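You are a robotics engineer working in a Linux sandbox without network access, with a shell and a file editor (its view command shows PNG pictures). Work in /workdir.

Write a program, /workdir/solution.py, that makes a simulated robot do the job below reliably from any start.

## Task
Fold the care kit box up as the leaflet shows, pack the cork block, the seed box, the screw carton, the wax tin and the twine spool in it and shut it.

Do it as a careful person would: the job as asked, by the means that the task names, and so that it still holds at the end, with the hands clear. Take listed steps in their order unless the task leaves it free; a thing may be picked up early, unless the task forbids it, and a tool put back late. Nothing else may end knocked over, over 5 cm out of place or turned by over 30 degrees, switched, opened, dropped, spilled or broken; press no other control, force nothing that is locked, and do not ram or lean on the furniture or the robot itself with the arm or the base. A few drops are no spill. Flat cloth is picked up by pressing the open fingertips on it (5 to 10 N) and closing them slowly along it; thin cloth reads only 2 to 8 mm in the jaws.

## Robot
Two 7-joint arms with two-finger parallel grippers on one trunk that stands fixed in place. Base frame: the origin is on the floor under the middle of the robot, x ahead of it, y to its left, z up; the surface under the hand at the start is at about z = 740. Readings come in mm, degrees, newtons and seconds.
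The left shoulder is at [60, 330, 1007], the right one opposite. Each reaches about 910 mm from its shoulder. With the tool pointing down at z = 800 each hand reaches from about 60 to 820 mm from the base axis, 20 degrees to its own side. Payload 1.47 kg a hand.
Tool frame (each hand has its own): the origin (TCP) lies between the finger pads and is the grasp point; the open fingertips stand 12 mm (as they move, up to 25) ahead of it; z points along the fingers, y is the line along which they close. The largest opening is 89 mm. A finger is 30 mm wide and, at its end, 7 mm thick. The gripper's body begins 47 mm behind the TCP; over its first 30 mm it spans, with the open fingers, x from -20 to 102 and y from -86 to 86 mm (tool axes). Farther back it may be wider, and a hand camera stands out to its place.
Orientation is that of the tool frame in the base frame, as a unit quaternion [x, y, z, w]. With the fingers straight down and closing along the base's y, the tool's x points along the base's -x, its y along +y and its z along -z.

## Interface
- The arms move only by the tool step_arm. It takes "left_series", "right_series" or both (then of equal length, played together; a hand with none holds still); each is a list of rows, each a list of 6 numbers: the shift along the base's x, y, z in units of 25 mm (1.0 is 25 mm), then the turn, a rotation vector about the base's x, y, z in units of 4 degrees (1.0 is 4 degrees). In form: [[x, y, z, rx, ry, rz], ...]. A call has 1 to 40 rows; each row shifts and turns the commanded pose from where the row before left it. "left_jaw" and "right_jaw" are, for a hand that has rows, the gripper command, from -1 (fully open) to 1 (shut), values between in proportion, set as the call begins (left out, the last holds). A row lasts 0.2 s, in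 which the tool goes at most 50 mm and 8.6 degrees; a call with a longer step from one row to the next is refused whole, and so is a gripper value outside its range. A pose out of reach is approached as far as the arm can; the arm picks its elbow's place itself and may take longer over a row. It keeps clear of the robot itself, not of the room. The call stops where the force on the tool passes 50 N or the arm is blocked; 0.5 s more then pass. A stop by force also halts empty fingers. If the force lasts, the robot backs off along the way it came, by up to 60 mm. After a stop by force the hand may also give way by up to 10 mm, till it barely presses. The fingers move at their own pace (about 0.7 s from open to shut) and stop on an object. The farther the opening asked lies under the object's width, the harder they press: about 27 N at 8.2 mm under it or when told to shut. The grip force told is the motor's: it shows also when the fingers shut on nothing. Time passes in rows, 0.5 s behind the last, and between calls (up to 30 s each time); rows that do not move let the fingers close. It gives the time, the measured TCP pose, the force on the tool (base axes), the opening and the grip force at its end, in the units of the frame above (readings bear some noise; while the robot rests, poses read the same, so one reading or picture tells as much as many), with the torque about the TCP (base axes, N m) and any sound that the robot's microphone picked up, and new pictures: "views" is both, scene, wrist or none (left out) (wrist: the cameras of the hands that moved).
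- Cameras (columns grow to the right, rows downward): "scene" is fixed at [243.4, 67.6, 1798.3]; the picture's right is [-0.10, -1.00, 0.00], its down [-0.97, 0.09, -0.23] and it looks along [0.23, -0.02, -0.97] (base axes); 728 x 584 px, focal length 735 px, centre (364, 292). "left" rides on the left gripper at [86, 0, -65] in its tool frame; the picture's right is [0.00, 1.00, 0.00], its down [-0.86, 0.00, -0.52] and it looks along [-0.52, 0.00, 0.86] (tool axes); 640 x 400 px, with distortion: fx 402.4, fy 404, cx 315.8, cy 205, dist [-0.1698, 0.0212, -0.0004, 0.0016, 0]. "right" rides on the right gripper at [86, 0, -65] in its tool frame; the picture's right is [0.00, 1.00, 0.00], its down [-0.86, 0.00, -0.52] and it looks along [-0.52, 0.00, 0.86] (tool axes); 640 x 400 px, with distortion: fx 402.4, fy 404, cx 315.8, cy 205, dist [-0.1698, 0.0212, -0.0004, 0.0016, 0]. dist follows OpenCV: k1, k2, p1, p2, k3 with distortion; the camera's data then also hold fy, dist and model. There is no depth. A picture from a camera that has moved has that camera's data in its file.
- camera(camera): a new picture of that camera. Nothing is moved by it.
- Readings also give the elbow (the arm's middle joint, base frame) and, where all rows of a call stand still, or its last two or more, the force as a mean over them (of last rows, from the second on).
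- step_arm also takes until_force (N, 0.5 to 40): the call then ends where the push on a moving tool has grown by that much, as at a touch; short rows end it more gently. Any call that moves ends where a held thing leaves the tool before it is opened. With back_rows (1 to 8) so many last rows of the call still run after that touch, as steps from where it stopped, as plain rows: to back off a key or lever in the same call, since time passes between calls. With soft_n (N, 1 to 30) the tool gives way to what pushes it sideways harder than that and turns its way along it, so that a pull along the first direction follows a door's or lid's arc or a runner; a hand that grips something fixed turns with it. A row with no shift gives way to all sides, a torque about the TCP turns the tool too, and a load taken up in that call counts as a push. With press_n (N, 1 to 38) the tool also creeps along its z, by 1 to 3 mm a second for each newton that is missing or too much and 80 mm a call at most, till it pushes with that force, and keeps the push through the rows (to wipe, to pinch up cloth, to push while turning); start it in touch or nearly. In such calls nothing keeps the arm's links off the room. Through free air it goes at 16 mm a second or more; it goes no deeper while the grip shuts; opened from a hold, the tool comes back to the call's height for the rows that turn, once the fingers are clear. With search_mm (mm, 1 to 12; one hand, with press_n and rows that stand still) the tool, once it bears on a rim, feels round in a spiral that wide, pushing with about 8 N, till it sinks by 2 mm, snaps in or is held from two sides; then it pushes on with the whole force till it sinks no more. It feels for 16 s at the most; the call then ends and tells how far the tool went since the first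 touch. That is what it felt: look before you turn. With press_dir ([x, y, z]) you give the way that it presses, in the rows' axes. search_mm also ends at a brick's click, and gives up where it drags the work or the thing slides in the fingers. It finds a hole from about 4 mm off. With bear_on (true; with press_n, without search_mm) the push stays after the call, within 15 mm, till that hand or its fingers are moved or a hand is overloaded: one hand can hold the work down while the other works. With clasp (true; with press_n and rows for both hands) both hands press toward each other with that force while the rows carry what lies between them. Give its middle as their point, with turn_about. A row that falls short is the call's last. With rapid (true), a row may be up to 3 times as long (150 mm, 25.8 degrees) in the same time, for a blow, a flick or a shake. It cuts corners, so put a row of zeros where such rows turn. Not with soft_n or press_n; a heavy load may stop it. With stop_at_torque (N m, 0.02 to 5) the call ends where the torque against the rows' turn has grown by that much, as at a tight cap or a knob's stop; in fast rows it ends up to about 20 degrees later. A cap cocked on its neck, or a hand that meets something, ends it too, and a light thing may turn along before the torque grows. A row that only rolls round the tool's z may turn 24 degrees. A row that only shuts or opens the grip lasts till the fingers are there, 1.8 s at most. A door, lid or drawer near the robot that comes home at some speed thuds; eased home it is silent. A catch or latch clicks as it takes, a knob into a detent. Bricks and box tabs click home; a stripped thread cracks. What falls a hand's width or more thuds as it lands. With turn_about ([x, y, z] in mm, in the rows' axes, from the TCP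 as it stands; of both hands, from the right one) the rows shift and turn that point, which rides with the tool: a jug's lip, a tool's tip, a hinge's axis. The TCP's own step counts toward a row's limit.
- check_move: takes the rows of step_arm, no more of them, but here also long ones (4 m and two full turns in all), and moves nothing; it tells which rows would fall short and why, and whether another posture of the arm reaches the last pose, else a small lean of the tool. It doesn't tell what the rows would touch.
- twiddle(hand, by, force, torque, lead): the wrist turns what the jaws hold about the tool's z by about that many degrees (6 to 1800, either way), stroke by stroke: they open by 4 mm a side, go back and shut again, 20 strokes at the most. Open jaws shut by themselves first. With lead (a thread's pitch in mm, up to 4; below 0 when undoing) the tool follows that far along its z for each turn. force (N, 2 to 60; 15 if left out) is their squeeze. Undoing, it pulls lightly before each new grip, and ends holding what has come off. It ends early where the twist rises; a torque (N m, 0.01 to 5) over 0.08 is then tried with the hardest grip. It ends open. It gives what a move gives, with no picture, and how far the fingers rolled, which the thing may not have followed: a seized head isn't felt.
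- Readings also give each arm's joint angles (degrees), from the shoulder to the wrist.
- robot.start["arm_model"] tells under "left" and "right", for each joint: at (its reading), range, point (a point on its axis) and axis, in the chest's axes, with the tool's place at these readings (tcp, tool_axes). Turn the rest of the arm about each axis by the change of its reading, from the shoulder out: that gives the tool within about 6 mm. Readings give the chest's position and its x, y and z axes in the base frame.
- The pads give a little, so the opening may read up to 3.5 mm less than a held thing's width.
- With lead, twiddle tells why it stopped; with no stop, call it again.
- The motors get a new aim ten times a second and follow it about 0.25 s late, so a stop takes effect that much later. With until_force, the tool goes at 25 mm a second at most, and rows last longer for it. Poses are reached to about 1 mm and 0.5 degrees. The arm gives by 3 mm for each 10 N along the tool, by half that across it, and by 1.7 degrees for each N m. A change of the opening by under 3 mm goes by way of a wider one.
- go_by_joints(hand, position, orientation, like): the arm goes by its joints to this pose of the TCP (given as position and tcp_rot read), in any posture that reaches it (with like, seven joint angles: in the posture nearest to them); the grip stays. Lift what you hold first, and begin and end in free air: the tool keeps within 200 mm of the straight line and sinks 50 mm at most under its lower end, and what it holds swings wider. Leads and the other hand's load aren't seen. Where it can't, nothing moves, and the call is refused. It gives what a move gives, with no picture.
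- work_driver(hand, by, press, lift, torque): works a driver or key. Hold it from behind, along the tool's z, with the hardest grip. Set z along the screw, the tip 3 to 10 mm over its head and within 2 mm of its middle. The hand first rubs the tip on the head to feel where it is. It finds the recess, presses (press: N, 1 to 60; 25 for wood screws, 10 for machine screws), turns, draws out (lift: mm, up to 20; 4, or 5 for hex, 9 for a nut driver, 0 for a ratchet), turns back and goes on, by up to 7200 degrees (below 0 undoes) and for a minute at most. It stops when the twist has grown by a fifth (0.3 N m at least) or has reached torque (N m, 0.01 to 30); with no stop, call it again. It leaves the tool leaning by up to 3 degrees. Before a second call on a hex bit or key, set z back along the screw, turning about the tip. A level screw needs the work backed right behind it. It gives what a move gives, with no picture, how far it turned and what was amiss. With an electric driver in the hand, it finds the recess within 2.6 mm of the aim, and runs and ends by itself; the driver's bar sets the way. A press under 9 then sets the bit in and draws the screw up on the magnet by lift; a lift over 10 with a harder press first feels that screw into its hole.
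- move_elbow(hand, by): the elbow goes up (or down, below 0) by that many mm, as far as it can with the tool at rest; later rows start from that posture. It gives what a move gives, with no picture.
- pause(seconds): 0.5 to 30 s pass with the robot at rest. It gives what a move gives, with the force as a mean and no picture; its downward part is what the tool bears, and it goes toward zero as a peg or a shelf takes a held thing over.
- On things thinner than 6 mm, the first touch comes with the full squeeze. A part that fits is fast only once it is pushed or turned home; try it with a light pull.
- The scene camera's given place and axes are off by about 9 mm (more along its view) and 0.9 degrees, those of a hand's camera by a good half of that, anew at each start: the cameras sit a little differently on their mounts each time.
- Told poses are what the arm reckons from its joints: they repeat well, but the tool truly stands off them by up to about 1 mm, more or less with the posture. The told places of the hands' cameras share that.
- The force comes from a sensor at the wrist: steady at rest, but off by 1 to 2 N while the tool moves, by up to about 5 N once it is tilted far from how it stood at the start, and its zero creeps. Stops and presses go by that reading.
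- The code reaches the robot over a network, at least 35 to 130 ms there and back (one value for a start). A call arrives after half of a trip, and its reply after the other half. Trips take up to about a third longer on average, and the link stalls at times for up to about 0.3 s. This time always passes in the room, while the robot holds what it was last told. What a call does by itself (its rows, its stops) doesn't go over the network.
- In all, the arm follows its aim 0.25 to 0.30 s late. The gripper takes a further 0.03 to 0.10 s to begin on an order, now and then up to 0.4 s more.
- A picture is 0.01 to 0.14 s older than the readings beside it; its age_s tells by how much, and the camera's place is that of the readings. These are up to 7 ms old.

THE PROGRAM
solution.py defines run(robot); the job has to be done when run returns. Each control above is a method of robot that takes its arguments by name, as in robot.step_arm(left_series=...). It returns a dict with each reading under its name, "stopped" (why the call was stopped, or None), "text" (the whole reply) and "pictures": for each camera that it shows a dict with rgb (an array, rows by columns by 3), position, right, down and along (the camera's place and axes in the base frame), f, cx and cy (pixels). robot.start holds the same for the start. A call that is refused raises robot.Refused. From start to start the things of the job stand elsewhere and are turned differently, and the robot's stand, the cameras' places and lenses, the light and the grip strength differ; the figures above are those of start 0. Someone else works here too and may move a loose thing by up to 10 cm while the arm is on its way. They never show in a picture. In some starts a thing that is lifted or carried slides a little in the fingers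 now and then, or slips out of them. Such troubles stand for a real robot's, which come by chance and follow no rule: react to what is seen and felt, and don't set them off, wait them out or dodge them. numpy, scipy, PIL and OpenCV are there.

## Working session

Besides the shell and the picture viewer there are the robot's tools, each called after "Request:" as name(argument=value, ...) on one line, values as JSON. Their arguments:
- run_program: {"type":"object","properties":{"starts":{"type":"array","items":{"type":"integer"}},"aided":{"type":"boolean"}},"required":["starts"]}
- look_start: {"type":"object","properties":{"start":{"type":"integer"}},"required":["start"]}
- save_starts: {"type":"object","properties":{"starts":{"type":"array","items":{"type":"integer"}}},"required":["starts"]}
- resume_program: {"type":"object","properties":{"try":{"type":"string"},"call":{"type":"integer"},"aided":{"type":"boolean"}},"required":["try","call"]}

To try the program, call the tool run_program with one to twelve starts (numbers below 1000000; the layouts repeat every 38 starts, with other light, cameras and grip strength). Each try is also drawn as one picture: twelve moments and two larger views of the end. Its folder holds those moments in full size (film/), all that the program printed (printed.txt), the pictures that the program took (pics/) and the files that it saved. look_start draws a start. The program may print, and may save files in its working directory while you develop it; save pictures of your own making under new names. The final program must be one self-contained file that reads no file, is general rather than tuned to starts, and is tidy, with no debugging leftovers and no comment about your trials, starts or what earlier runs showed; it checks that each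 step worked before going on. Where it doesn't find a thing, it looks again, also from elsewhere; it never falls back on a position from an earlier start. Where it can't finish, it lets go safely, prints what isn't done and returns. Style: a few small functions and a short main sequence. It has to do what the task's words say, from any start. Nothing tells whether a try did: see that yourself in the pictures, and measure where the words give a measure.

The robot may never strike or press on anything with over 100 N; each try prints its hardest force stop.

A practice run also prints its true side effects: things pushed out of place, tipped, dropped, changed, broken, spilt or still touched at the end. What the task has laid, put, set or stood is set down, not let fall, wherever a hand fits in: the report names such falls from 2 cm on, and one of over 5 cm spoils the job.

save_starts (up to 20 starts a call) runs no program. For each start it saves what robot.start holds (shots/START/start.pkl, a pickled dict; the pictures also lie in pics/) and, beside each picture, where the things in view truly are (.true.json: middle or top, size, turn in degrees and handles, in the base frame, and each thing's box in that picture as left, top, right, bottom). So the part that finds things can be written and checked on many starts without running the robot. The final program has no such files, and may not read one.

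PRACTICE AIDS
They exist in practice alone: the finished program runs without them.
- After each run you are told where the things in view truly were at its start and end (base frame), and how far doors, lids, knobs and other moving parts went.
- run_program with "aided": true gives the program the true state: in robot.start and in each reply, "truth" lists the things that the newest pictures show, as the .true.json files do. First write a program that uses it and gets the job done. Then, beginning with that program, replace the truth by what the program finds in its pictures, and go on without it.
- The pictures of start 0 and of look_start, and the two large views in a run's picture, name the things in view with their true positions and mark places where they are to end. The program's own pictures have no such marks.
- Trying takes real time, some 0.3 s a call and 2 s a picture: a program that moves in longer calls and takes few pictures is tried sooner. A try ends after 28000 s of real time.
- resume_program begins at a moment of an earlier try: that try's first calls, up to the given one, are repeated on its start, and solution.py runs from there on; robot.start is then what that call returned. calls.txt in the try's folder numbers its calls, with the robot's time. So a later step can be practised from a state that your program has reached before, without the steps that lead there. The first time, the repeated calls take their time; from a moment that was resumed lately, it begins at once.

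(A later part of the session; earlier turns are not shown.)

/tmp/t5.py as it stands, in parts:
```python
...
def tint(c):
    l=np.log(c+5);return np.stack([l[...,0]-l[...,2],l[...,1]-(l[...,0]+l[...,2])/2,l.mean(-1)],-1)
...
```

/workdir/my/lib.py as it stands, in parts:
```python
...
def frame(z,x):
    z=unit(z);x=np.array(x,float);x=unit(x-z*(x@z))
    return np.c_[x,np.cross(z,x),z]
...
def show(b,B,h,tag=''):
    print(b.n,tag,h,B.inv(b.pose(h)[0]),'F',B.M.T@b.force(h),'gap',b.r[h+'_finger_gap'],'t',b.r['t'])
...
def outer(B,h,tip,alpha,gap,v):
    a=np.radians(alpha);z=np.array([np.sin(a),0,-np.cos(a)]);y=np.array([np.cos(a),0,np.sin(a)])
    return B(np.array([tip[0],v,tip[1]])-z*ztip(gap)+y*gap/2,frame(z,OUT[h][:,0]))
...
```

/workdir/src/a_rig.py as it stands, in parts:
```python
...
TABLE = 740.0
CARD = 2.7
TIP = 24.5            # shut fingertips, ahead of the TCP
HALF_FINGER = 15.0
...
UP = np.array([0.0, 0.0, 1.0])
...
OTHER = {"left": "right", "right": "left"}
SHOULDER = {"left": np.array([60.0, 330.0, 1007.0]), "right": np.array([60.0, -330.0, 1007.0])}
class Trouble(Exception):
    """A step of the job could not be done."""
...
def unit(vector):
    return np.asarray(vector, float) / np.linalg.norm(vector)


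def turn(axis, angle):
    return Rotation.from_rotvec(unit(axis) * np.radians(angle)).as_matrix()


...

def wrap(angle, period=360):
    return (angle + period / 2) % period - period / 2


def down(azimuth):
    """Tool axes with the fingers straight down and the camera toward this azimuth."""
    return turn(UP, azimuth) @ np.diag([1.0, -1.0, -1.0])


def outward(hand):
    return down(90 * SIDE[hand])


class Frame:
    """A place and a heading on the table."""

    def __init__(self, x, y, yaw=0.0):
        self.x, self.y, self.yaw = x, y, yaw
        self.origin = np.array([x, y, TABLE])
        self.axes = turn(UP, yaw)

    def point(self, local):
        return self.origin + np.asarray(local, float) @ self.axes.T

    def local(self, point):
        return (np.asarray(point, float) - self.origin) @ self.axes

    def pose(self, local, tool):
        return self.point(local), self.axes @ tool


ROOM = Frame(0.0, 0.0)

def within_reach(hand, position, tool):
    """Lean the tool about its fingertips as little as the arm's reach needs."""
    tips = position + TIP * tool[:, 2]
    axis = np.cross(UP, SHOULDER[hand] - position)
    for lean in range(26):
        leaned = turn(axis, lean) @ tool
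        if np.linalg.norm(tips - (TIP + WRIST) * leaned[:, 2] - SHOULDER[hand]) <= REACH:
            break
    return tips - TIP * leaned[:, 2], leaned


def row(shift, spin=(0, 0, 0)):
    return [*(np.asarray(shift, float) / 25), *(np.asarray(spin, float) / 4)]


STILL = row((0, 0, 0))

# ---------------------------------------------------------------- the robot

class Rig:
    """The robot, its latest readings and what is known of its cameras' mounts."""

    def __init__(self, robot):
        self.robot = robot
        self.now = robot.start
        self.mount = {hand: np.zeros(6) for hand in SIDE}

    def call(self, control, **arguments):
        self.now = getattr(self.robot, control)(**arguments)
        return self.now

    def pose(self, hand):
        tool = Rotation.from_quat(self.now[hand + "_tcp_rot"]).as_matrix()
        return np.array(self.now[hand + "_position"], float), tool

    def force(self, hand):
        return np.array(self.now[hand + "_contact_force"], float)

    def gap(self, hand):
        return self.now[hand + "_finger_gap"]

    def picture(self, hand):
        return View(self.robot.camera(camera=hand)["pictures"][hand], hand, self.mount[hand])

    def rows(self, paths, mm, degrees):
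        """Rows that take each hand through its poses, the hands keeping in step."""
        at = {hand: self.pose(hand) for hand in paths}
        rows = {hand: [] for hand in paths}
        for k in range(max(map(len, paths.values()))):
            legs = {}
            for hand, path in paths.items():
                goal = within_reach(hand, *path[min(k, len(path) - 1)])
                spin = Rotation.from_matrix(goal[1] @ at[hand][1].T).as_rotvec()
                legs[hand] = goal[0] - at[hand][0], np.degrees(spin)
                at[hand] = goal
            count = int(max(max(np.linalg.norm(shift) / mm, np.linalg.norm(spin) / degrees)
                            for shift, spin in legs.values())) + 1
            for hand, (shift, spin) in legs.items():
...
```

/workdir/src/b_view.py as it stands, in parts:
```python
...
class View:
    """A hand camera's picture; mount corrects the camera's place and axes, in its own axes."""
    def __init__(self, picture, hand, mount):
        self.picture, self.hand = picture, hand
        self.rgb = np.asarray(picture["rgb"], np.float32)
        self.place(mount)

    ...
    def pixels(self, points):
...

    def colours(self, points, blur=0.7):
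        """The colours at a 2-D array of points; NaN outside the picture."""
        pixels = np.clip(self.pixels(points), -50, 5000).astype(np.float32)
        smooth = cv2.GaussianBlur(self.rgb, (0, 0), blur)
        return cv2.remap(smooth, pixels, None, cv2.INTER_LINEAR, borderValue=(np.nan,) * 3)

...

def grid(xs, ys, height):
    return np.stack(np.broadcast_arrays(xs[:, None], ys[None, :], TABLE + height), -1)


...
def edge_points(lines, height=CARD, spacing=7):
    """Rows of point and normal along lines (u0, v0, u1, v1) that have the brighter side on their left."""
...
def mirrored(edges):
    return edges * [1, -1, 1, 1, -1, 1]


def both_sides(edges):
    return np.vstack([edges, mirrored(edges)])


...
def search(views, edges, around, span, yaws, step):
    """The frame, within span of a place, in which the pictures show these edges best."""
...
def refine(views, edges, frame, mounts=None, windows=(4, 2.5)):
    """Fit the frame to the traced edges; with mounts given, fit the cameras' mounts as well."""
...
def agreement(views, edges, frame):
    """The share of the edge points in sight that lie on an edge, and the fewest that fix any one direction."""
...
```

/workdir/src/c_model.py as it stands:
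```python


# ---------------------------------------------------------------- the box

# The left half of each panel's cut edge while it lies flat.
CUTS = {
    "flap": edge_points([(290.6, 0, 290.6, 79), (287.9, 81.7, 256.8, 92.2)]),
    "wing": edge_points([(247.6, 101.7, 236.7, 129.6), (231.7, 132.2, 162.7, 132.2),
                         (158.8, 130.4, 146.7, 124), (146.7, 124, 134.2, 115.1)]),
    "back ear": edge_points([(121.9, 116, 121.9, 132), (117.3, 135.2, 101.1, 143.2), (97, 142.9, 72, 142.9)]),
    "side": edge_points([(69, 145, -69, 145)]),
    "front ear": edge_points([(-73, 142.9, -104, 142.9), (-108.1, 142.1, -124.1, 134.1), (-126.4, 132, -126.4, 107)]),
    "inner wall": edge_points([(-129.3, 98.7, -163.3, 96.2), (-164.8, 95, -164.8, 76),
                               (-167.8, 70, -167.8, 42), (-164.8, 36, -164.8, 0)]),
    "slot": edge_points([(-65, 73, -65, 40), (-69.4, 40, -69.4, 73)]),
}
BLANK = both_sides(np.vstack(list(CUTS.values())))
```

```bash
cd /workdir; python3 - <<'E'
s=open('src/a_rig.py').read()
i=s.index('# ---------------------------------------------------------------- the robot')
s=s[:i]+'''# ---------------------------------------------------------------- the robot

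class Rig:
    """The robot, its latest readings and what is known of its hand cameras."""

    def __init__(self, robot):
        self.robot = robot
        self.now = robot.start
        self.clicks = 0
        self.mounts = {hand: np.zeros(6) for hand in SIDE}

    def call(self, control, **arguments):
        self.now = getattr(self.robot, control)(**arguments)
        self.clicks += sum(line.count("click") for line in self.now["text"].splitlines() if "heard" in line)
        return self.now["stopped"]

    def pose(self, hand):
        tool = Rotation.from_quat(self.now[hand + "_tcp_rot"]).as_matrix()
        return np.array(self.now[hand + "_position"], float), tool

    def tips(self, hand):
        position, tool = self.pose(hand)
        return position + TIP * tool[:, 2]

    def force(self, hand):
        return np.array(self.now[hand + "_contact_force"], float)

    def gap(self, hand):
        return self.now[hand + "_finger_gap"]

    def look(self, hand):
        view = View(self.robot.camera(camera=hand)["pictures"][hand], hand, self.mounts[hand])
        view.hide_fingers(*self.pose(hand), self.gap(hand))
        return view

    def settle(self, hand, position, tool):
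        """Go by the joints to a pose, with the elbow up and the wrist unwound."""
        side = SIDE[hand]
        like = [-side * bearing(position - SHOULDER[hand]), 15, 0, 110, 0, 60, side * roll(hand, position, tool)]
        self.call("go_by_joints", hand=hand, position=position.tolist(),
                  orientation=Rotation.from_matrix(tool).as_quat().tolist(), like=[float(a) for a in like])

    def rows(self, paths, mm, degrees):
        """Rows that take each hand through its poses, the hands keeping in step."""
        at = {hand: self.pose(hand) for hand in paths}
        rows = {hand: [] for hand in paths}
        for k in range(max(map(len, paths.values()))):
            legs = {}
            for hand, path in paths.items():
                goal = within_reach(hand, *path[min(k, len(path) - 1)])
                spin = Rotation.from_matrix(goal[1] @ at[hand][1].T).as_rotvec()
                legs[hand] = goal[0] - at[hand][0], np.degrees(spin)
                at[hand] = goal
            count = 1 + int(max(max(np.linalg.norm(shift) / mm, np.linalg.norm(spin) / degrees)
                                for shift, spin in legs.values()))
            for hand, (shift, spin) in legs.items():
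                rows[hand] += [row(shift / count, spin / count)] * count
        return rows

    def play(self, rows, gap=None, **options):
        """Play the rows; tell why they were stopped, if they were."""
        for first in range(0, len(next(iter(rows.values()))), 40):
            arguments = {hand + "_series": series[first:first + 40] for hand, series in rows.items()}
            if gap is not None and first == 0:
                arguments.update({hand + "_jaw": float(np.clip(1 - gap / 44.5, -1, 1)) for hand in rows})
            stopped = self.call("step_arm", **arguments, **options)
            if stopped:
                return stopped
        return None

    def attempt(self, paths, mm=40, degrees=8, gap=None, rest=0, **options):
        rows = self.rows(paths, mm, degrees)
        return self.play({hand: series + [STILL] * rest for hand, series in rows.items()}, gap, **options)

    def move(self, paths, **options):
        """Move along the paths to their end, also when card slides out of the fingers on the way."""
        stopped = self.attempt(paths, **options)
        if stopped and "left the tool" in stopped:
            nearest = {hand: np.argmin([np.linalg.norm(pose[0] - self.pose(hand)[0]) for pose in path])
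                       for hand, path in paths.items()}
            stopped = self.attempt({hand: path[nearest[hand]:] for hand, path in paths.items()}, **options)
        if stopped:
            raise Trouble(stopped)

    def swing(self, hand, position, tool):
        """A path to a pose on which the wrist rolls the way that its joint allows."""
        start, now = self.pose(hand)
        change = roll(hand, position, tool) - roll(hand, start, now)
        steps = [(start + (position - start) * share, turn(UP, change * share) @ now) for share in (1 / 3, 2 / 3)]
        return {hand: (steps if abs(change) > 120 else []) + [(position, tool)]}

    def grip(self, hand, gap):
        self.play({hand: [STILL] * 4}, gap)
        return self.gap(hand)

    def press(self, hand, newtons, direction, rows, **options):
        stopped = self.play({hand: rows}, press_n=newtons, press_dir=unit(direction).tolist(), **options)
        if stopped:
            raise Trouble(stopped)
'''
s=s.replace('''def wrap(''','''def bearing(vector):
    return np.degrees(np.arctan2(vector[1], vector[0]))


def wrap(''')
s=s.replace('''def within_reach(''','''def roll(hand, position, tool):
    """The camera's azimuth, counted from the way that the arm points."""
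    return wrap(bearing(tool[:, 0]) - bearing(position - SHOULDER[hand]))


def within_reach(''')
s=s.replace('''    def pose(self, local, tool):
        return self.point(local), self.axes @ tool
''','''    def tips(self, local, tool):
        """The pose that has the middle of the shut fingertips at this point."""
        return self.point(local - TIP * tool[:, 2]), self.axes @ tool

    def nose(self, local, tool, ahead=TIP):
        """The pose that has the fingertips' edge that faces away from the camera at this point."""
        return self.point(local - ahead * tool[:, 2] + HALF_FINGER * tool[:, 0]), self.axes @ tool

    def pad(self, local, tool, gap):
        """The pose that has the tip of the pad that is nearer to the robot at this point."""
        across = tool[:, 1] * np.sign(tool[0, 1])
        return self.point(local - tip_ahead(gap) * tool[:, 2] + gap / 2 * across), self.axes @ tool
''')
s=s.replace('''class Frame:''','''def tip_ahead(gap):
    """How far the fingertips stand ahead of the TCP at this opening."""
    return 25 - 13 * ((gap - 12) / 77) ** 2


class Frame:''')
open('src/a_rig.py','w').write(s)
s=open('src/b_view.py').read()
s=s.replace('''        self.rgb = np.asarray(picture["rgb"], np.float32)''','''        self.rgb = np.array(picture["rgb"], np.float32)''')
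s=s.replace('''    def colours(self''','''    def hide_fingers(self, position, tool, gap):
        for side in (-1, 1):
            corners = np.array([(x, side * y, z) for x in (-19, 19) for y in (gap / 2 - 4, gap / 2 + 20)
                                for z in (-25, tip_ahead(gap) + 4)])
            outline = cv2.convexHull(self.pixels(position + corners @ tool.T).astype(np.int32))
            cv2.fillConvexPoly(self.rgb, outline, (np.nan,) * 3)

    def colours(self''')
s=s.replace('''"""The colours at a 2-D array of points; NaN outside the picture."""''','''"""The colours at a 2-D array of points; NaN where the picture doesn't show them."""''')
s=s.replace('''def grid(xs''','''def tint(colours):
    """Warmth, greenness and lightness, on a log scale."""
    red, green, blue = np.moveaxis(np.log(colours + 5), -1, 0)
    return np.stack([red - blue, green - (red + blue) / 2, (red + green + blue) / 3], -1)


def grid(xs''')
open('src/b_view.py','w').write(s)
E
cat > src/d_ground.py <<'E'


# ---------------------------------------------------------------- the table

class Ground:
    """The table as the survey shows it: its wood's colour, its front edge and the room between things."""

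    STEP = 4.0
    XS, YS = np.arange(200, 1000, STEP), np.arange(-720, 640, STEP)

    def __init__(self, views, blank):
        beside = blank.point(BLANK[:, :3] + 12 * BLANK[:, 3:])[None]
        self.wood = {hand: np.nanmedian([tint(view.colours(beside)) for view in views if view.hand == hand], (0, 1, 2))
                     for hand in SIDE}
        cells = grid(self.XS, self.YS, 0)
        tints = np.array([tint(view.colours(cells, blur=2)) - self.wood[view.hand] for view in views])
        seen = np.isfinite(tints[..., 0]).sum(0)
        bare = ((tints[..., 0] > -0.17) & (np.abs(tints[..., 1]) < 0.11)).sum(0) >= 0.4 * seen
        u, v, _ = np.moveaxis(blank.local(cells), -1, 0)
        counted = (seen > 0) & ((np.abs(u - 62) > 235) | (np.abs(v) > 150))
        share = (bare & counted).sum(1) / np.maximum(counted.sum(1), 1)
        first = 3 + np.argmax((share[6:] + share[5:-1] - share[1:-5] - share[:-6])[:80])
        self.edge = self.XS[first]
        bare[:first + 3] = True
        things = cv2.morphologyEx((~bare).astype(np.uint8), cv2.MORPH_OPEN, np.ones((4, 4)))
        things = cv2.morphologyEx(things, cv2.MORPH_CLOSE, np.ones((15, 15)))
        self.room = self.STEP * (cv2.distanceTransform(1 - things, cv2.DIST_L2, 5)
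                                 - cv2.distanceTransform(things, cv2.DIST_L2, 5))

    def clearance(self, points):
        """How far these points are from the nearest thing; below 0 inside one."""
        i = np.clip(np.round((points[..., 0] - self.XS[0]) / self.STEP).astype(int), 0, len(self.XS) - 1)
        j = np.clip(np.round((points[..., 1] - self.YS[0]) / self.STEP).astype(int), 0, len(self.YS) - 1)
        return self.room[i, j]

    def place(self, x, outline):
        """The frame at this x that keeps the outline clear of things, as near to both arms as may be."""
        def cost(frame):
            return abs(frame.y + 140) + 10 * max(0, 10 - self.clearance(frame.point(outline)).min())
        return min((Frame(x, y) for y in np.arange(-320, -60, self.STEP)), key=cost)

    def waypoint(self, start, goal):
        """A frame on the way from start to goal that the blank can be slid to in one go."""
        shift, spin = np.array([goal.x - start.x, goal.y - start.y]), wrap(goal.yaw - start.yaw)
        share = min(1, 150 / (np.linalg.norm(shift) + 1e-6), 25 / (abs(spin) + 1e-6))
        if share == 1:
            return goal

        def cost(aside):
            x, y = [start.x, start.y] + share * shift + aside
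            frames = [Frame(start.x + part * (x - start.x), start.y + part * (y - start.y),
                            start.yaw + part * share * spin) for part in (0.5, 1)]
            overlap = sum(max(0, 10 - self.clearance(frame.point(BLANK[::3, :3])).min()) for frame in frames)
            return np.linalg.norm(aside) + 10 * overlap + 10 * max(0, self.edge + 40 - x), frames[1]
        asides = [np.array([dx, dy]) for dx in range(-80, 81, 10) for dy in range(-80, 81, 10)]
        return min(map(cost, asides), key=lambda pair: pair[0])[1]
E
cat >> src/c_model.py <<'E'
BACK_HINGE = np.array([74, 0, CARD / 2])
FLAP_HINGE = np.array([256, 0, CARD / 2])
WALL, LID, FLAP = 43.3, 138.7, 35.0


def slant(angle):
    """The direction that rises from u toward w by this angle."""
    return np.array([np.cos(np.radians(angle)), 0, np.sin(np.radians(angle))])


def on_lid(wall, lid, along):
    """The point this far along the lid, with the back wall and the lid folded by these angles."""
    return BACK_HINGE + WALL * slant(wall) + along * slant(wall + lid)


def flanks(*lines):
    """Points along lines on the left of the box, and their twins on the right."""
    return both_sides(edge_points(lines, height=0))[:, :3]


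# What the box and the hands need of the table at each stage.
TRAY_ROOM = np.vstack([BLANK[:, :3], flanks((20, 178, -20, 178))])
LID_ROOM = flanks((-76, 110, 130, 110), (130, 132, 290, 132), (180, 166, 216, 166), (290, 50, 420, 50))
PACKING_ROOM = flanks((-76, 112, 80, 112), (90, 150, 215, 150), (215, 60, 360, 60))
E
cat > src/e_job.py <<'E'


# ---------------------------------------------------------------- the job's state

TRAVEL = 66           # fingertips pass over everything that stands on the table
LOOK = 146
FORWARD, BACKWARD = down(0), down(180)
ACROSS = np.array([0.0, 1.0, 0.0])
SURVEY = {"right": [(400, -200, 275, 180), (480, -120, 195, 90), (560, -200, 235, 0), (500, -260, 125, -90)],
          "left": [(420, 200, 275, 180), (400, -80, 235, 180), (450, -150, 155, -90), (520, -60, 195, 0),
                   (500, -40, 115, 90)]}
PARKED = {"right": ROOM.tips((480, -480, 180), outward("right")), "left": ROOM.tips((480, 200, 180), outward("left"))}


class Job:
    """The robot, the table, where the box stands and what has been done to it."""

    def __init__(self, robot):
        self.rig = Rig(robot)
        self.ground = None
        self.box = None
        self.flat = {(panel, hand) for panel in CUTS for hand in SIDE}
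        self.packed = {}

    def edges(self):
        return np.vstack([CUTS[panel] if hand == "left" else mirrored(CUTS[panel]) for panel, hand in sorted(self.flat)])

    def go(self, hand, points, tool=None, **options):
        """Take the fingertips through points of the box's frame."""
        tool = outward(hand) if tool is None else tool
        self.rig.move({hand: [self.box.tips(point, tool) for point in points]}, **options)

    def push(self, hand, points, tool, **options):
        """Take the fingertips' leading edge through points of the box's frame."""
        self.rig.move({hand: [self.box.nose(point, tool) for point in points]}, **options)

    def rise(self, *hands, height=TRAVEL):
        paths = {}
        for hand in hands:
            position, tool = self.rig.pose(hand)
            paths[hand] = [(position + UP * max(0, TABLE + height - self.rig.tips(hand)[2]), tool)]
        self.rig.move(paths)

    def hover(self, hand, u, v, height=LOOK):
        """The path up and over to a place beside or above the box."""
        position, tool = self.rig.pose(hand)
        clear = position + UP * max(0, TABLE + TRAVEL - self.rig.tips(hand)[2]), tool
        return {hand: [clear, self.box.tips((u, v, height), outward(hand))]}

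    def locate(self, hand, u, v):
        """Look at the box from above this place and find it anew; look from higher up if it doesn't show."""
        for height, span, spin, step in ((LOOK, 12, 5, 1.5), (LOOK + 110, 140, 45, 3)):
            self.rig.move(self.hover(hand, u, v, height))
            view, edges = self.rig.look(hand), self.edges()
            yaws = self.box.yaw + np.arange(-spin, spin + 0.1, step / 2)
            found = refine([view], edges, search([view], edges, self.box, span, yaws, step))
            share, support = agreement([view], edges, found)
            if share > 0.6 and support > 4:
                self.box = found
                return view
        raise Trouble("the box is not to be seen")

    def hold(self, hand, u, v, against):
        """Pin the box to the table with shut fingers, braced against a push that is to come."""
        self.rig.move(self.hover(hand, u, v, TRAVEL), gap=0)
        self.go(hand, [(u, v, 8.5)])
        inward = unit((SHOULDER[hand] - self.rig.tips(hand)) * [1, 1, 0])
        self.rig.press(hand, 35, 0.33 * inward + self.box.axes @ against - UP, [STILL] * 9, bear_on=True)
        if self.rig.force(hand)[2] < 18 or abs(self.rig.tips(hand)[2] - TABLE) > 8:
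            raise Trouble("the %s hand doesn't hold the box down" % hand)


# ---------------------------------------------------------------- finding and placing the blank

def survey(job):
    """Look at the table with both hands; find the blank, the cameras' mounts and the free room."""
    rig = job.rig
    for shift in ((0, 0, 0), (40, 40, 30)):
        poses = {hand: [ROOM.tips(np.add(stop[:3], shift), down(stop[3])) for stop in SURVEY[hand]] for hand in SIDE}
        for hand in SIDE:
            rig.settle(hand, *poses[hand][0])
        views = []
        for hand in ("right", "left"):
            for pose in poses[hand]:
                rig.move({hand: [pose]}, gap=89)
                views.append(rig.look(hand))
            if hand == "right":
                rig.move({hand: [PARKED[hand]]})
        blank = search(views, BLANK[::2], Frame(540, -100), 320, range(-180, 180, 3), 4)
        blank = refine(views, BLANK, blank, rig.mounts, windows=(10, 7, 4, 2.5, 2))
        if all(agreement([view for view in views if view.hand == hand], BLANK, blank)[0] > 0.55 for hand in SIDE):
            job.box, job.ground = blank, Ground(views, blank)
            return
        rig.mounts = {hand: np.zeros(6) for hand in SIDE}
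    raise Trouble("the flat box is not to be seen")


def is_near(frame, goal, mm, degrees):
    return np.linalg.norm(frame.origin - goal.origin) < mm and abs(wrap(frame.yaw - goal.yaw)) < degrees


def slide_blank(job, goal):
    """Slide the blank under two fingertips, each pressing on one of its small panels."""
    spots = [(u, v * SIDE[hand], 0) for panel, u, v in (("front ear", -98, 123), ("back ear", 96, 123), ("wing", 198, 114))
             for hand in SIDE if (panel, hand) in job.flat]

    def cost(pair):
        left, right = (np.array([job.box.point(spot), goal.point(spot)]) for spot in pair)
        far = max(np.linalg.norm(left - SHOULDER["left"], axis=1).max(), np.linalg.norm(right - SHOULDER["right"], axis=1).max())
        overhang = job.ground.edge + 28 - min(left[:, 0].min(), right[:, 0].min())
        crowding = 150 - (left[:, 1] - right[:, 1]).min()
        return max(far, 700) - 0.3 * np.linalg.norm(left[0] - right[0]) + 20 * max(0, overhang, crowding)

    pair = dict(zip(SIDE, min(((left, right) for left in spots for right in spots), key=cost)))

    def poses(frame, height):
        return {hand: ROOM.tips(frame.point(spot) + UP * (height - TABLE), outward(hand)) for hand, spot in pair.items()}

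    job.rig.move({hand: [poses(job.box, TRAVEL)[hand], poses(job.box, 6)[hand]] for hand in pair}, gap=0)
    way = [Frame(job.box.x + part * (goal.x - job.box.x), job.box.y + part * (goal.y - job.box.y),
                 job.box.yaw + part * wrap(goal.yaw - job.box.yaw)) for part in (0.5, 1)]
    rows = job.rig.rows({hand: [poses(frame, 6)[hand] for frame in way] for hand in pair}, mm=8, degrees=3)
    job.rig.play({hand: [STILL] * 5 + series for hand, series in rows.items()}, press_n=14, press_dir=[0, 0, -1])
    job.box = goal
    job.rise(*pair)


def place_blank(job):
    """Bring the blank square in front of the robot, where both hands reach all round it."""
    goal = job.ground.place(max(460, job.ground.edge + 50), TRAY_ROOM)
    for _ in range(12):
        if is_near(job.box, goal, 16, 4) and job.ground.clearance(job.box.point(TRAY_ROOM)).min() > 2:
            return
        slide_blank(job, job.ground.waypoint(job.box, goal))
        job.locate("right", *job.box.local(job.box.point((40, 0, 0)) - 130 * ACROSS)[:2])
    if not is_near(job.box, goal, 30, 10):
        raise Trouble("the flat box doesn't slide into reach")
E
cat > src/f_fold.py <<'E'


# ---------------------------------------------------------------- folding

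def arc_rows(inward, radius, start, end, count):
    """Rows along which the free edge of a panel swings up."""
    angles = np.radians(np.linspace(start, end, count + 1))
    points = radius * (np.outer(-np.cos(angles), inward) + np.outer(np.sin(angles), UP))
    return [row(step) for step in np.diff(points, axis=0)]


def pry_up(job, hand, edge, tool, radius, newtons, count=9):
    """Press the side of the fingers against a flat panel's edge and take it up by friction."""
    outside = np.add(edge, 5 * tool[:, 0])
    job.push(hand, [outside + TRAVEL * UP, outside + 5 * UP], tool, gap=0)
    job.push(hand, [outside - UP], tool, mm=3, rest=1)
    inward = -job.box.axes @ tool[:, 0]
    job.rig.press(hand, newtons, inward, [STILL] * 7 + arc_rows(inward, radius, 0, 45, count))


def fold_panel(job, hand, hinge, tool, length, newtons, top, wait, flat=True):
    """Pry a panel up, get under it and push it past upright, since it springs back."""
    out = tool[:, 0]

    def at(away, up):
        return np.add(hinge, away * out + up * UP)

    def under(angle, radius, up):
        cos, sin = np.cos(np.radians(angle)), np.sin(np.radians(angle))
        return at(radius * cos + CARD / 2 * sin, radius * sin + CARD / 2 * (1 - cos) + up)

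    if flat:
        pry_up(job, hand, at(length, 0), tool, length, newtons)
        job.rig.play({hand: arc_rows(-job.box.axes @ out, length, 48, 75, 5)})
        job.push(hand, [at(0.8 * length, length + 4), at(length + 4, length - 8), at(length + 4, 4)], tool, mm=20)
    else:
        job.push(hand, [at(length + 4, TRAVEL), at(length + 4, 4)], tool, gap=0)
    over = list(zip(np.linspace(90, top, 5), np.linspace(0.7 * length, length - 8, 5)))
    job.push(hand, [under(angle, length, -14) for angle in (25, 40, 60)]
             + [under(angle, radius, -1) for angle, radius in over], tool, mm=9, rest=wait)
    job.push(hand, [under(angle, radius, 2) for angle, radius in over[-2::-1]]
             + [under(60, length, -8), at(0.6 * length, TRAVEL)], tool, mm=20)


def fold_sides(job):
    for hand, side in (("right", -1), ("left", 1)):
        other = OTHER[hand]
        job.rig.move(job.hover(hand, 0, 165 * side) | job.hover(other, 0, -45 * side, TRAVEL))
        job.hold(other, 0, -45 * side, (0, 0.15 * side, 0))
        job.locate(hand, 0, 165 * side)
        fold_panel(job, hand, (0, 101.5 * side, 0), outward(hand), 43.5, 15, 150, 25)
        job.flat -= {("side", hand), ("front ear", hand), ("back ear", hand)}
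        job.locate(hand, 0, 165 * side)


def sweep_ear(job, hand, end):
    """Swing the ear at one end (-1 front, 1 back) of a standing side inward, past square."""
    side = SIDE[hand]

    def behind(angle, off=0, height=11):
        cos, sin = np.cos(np.radians(angle)), np.sin(np.radians(angle))
        along, normal = np.array([end * cos, -side * sin]), np.array([end * sin, side * cos])
        finger = normal / np.maximum(np.abs(normal), 0.5) * [9, HALF_FINGER]
        return (*([end * 70.8, side * 103] + 38 * along + (CARD / 2 + off) * normal + finger), height)

    job.go(hand, [behind(-5, 18, TRAVEL), behind(-5, 18)], mm=30)
    job.go(hand, [behind(angle) for angle in np.linspace(0, 152, 11)], mm=12, rest=12)
    job.go(hand, [behind(134), behind(115), behind(95), behind(78, 3), behind(78, 3, TRAVEL)], mm=25)


def fold_ears(job):
    for hand, side in (("left", 1), ("right", -1)):
        if hand == "right":
            job.rig.move(job.hover("right", 0, -165) | job.hover("left", 48, 72, TRAVEL))
            job.hold("left", 48, 72, (-0.15, 0, 0))
            job.locate(hand, 0, 165 * side)
        for end in (-1, 1):
            sweep_ear(job, hand, end)
        job.locate(hand, 0, 140 * side)


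def crease_front_wall(job):
    """Pry the inner wall up and crease it at the wall's top, which leaves a corner to push on."""
    job.rig.move({"right": [job.box.nose((-170, -25, LOOK - 40), FORWARD)]})
    pry_up(job, "right", (-164.8, -25, 0), BACKWARD @ turn(UP, 0), 90, 10, count=12)
E
```

```text
(no output)
```

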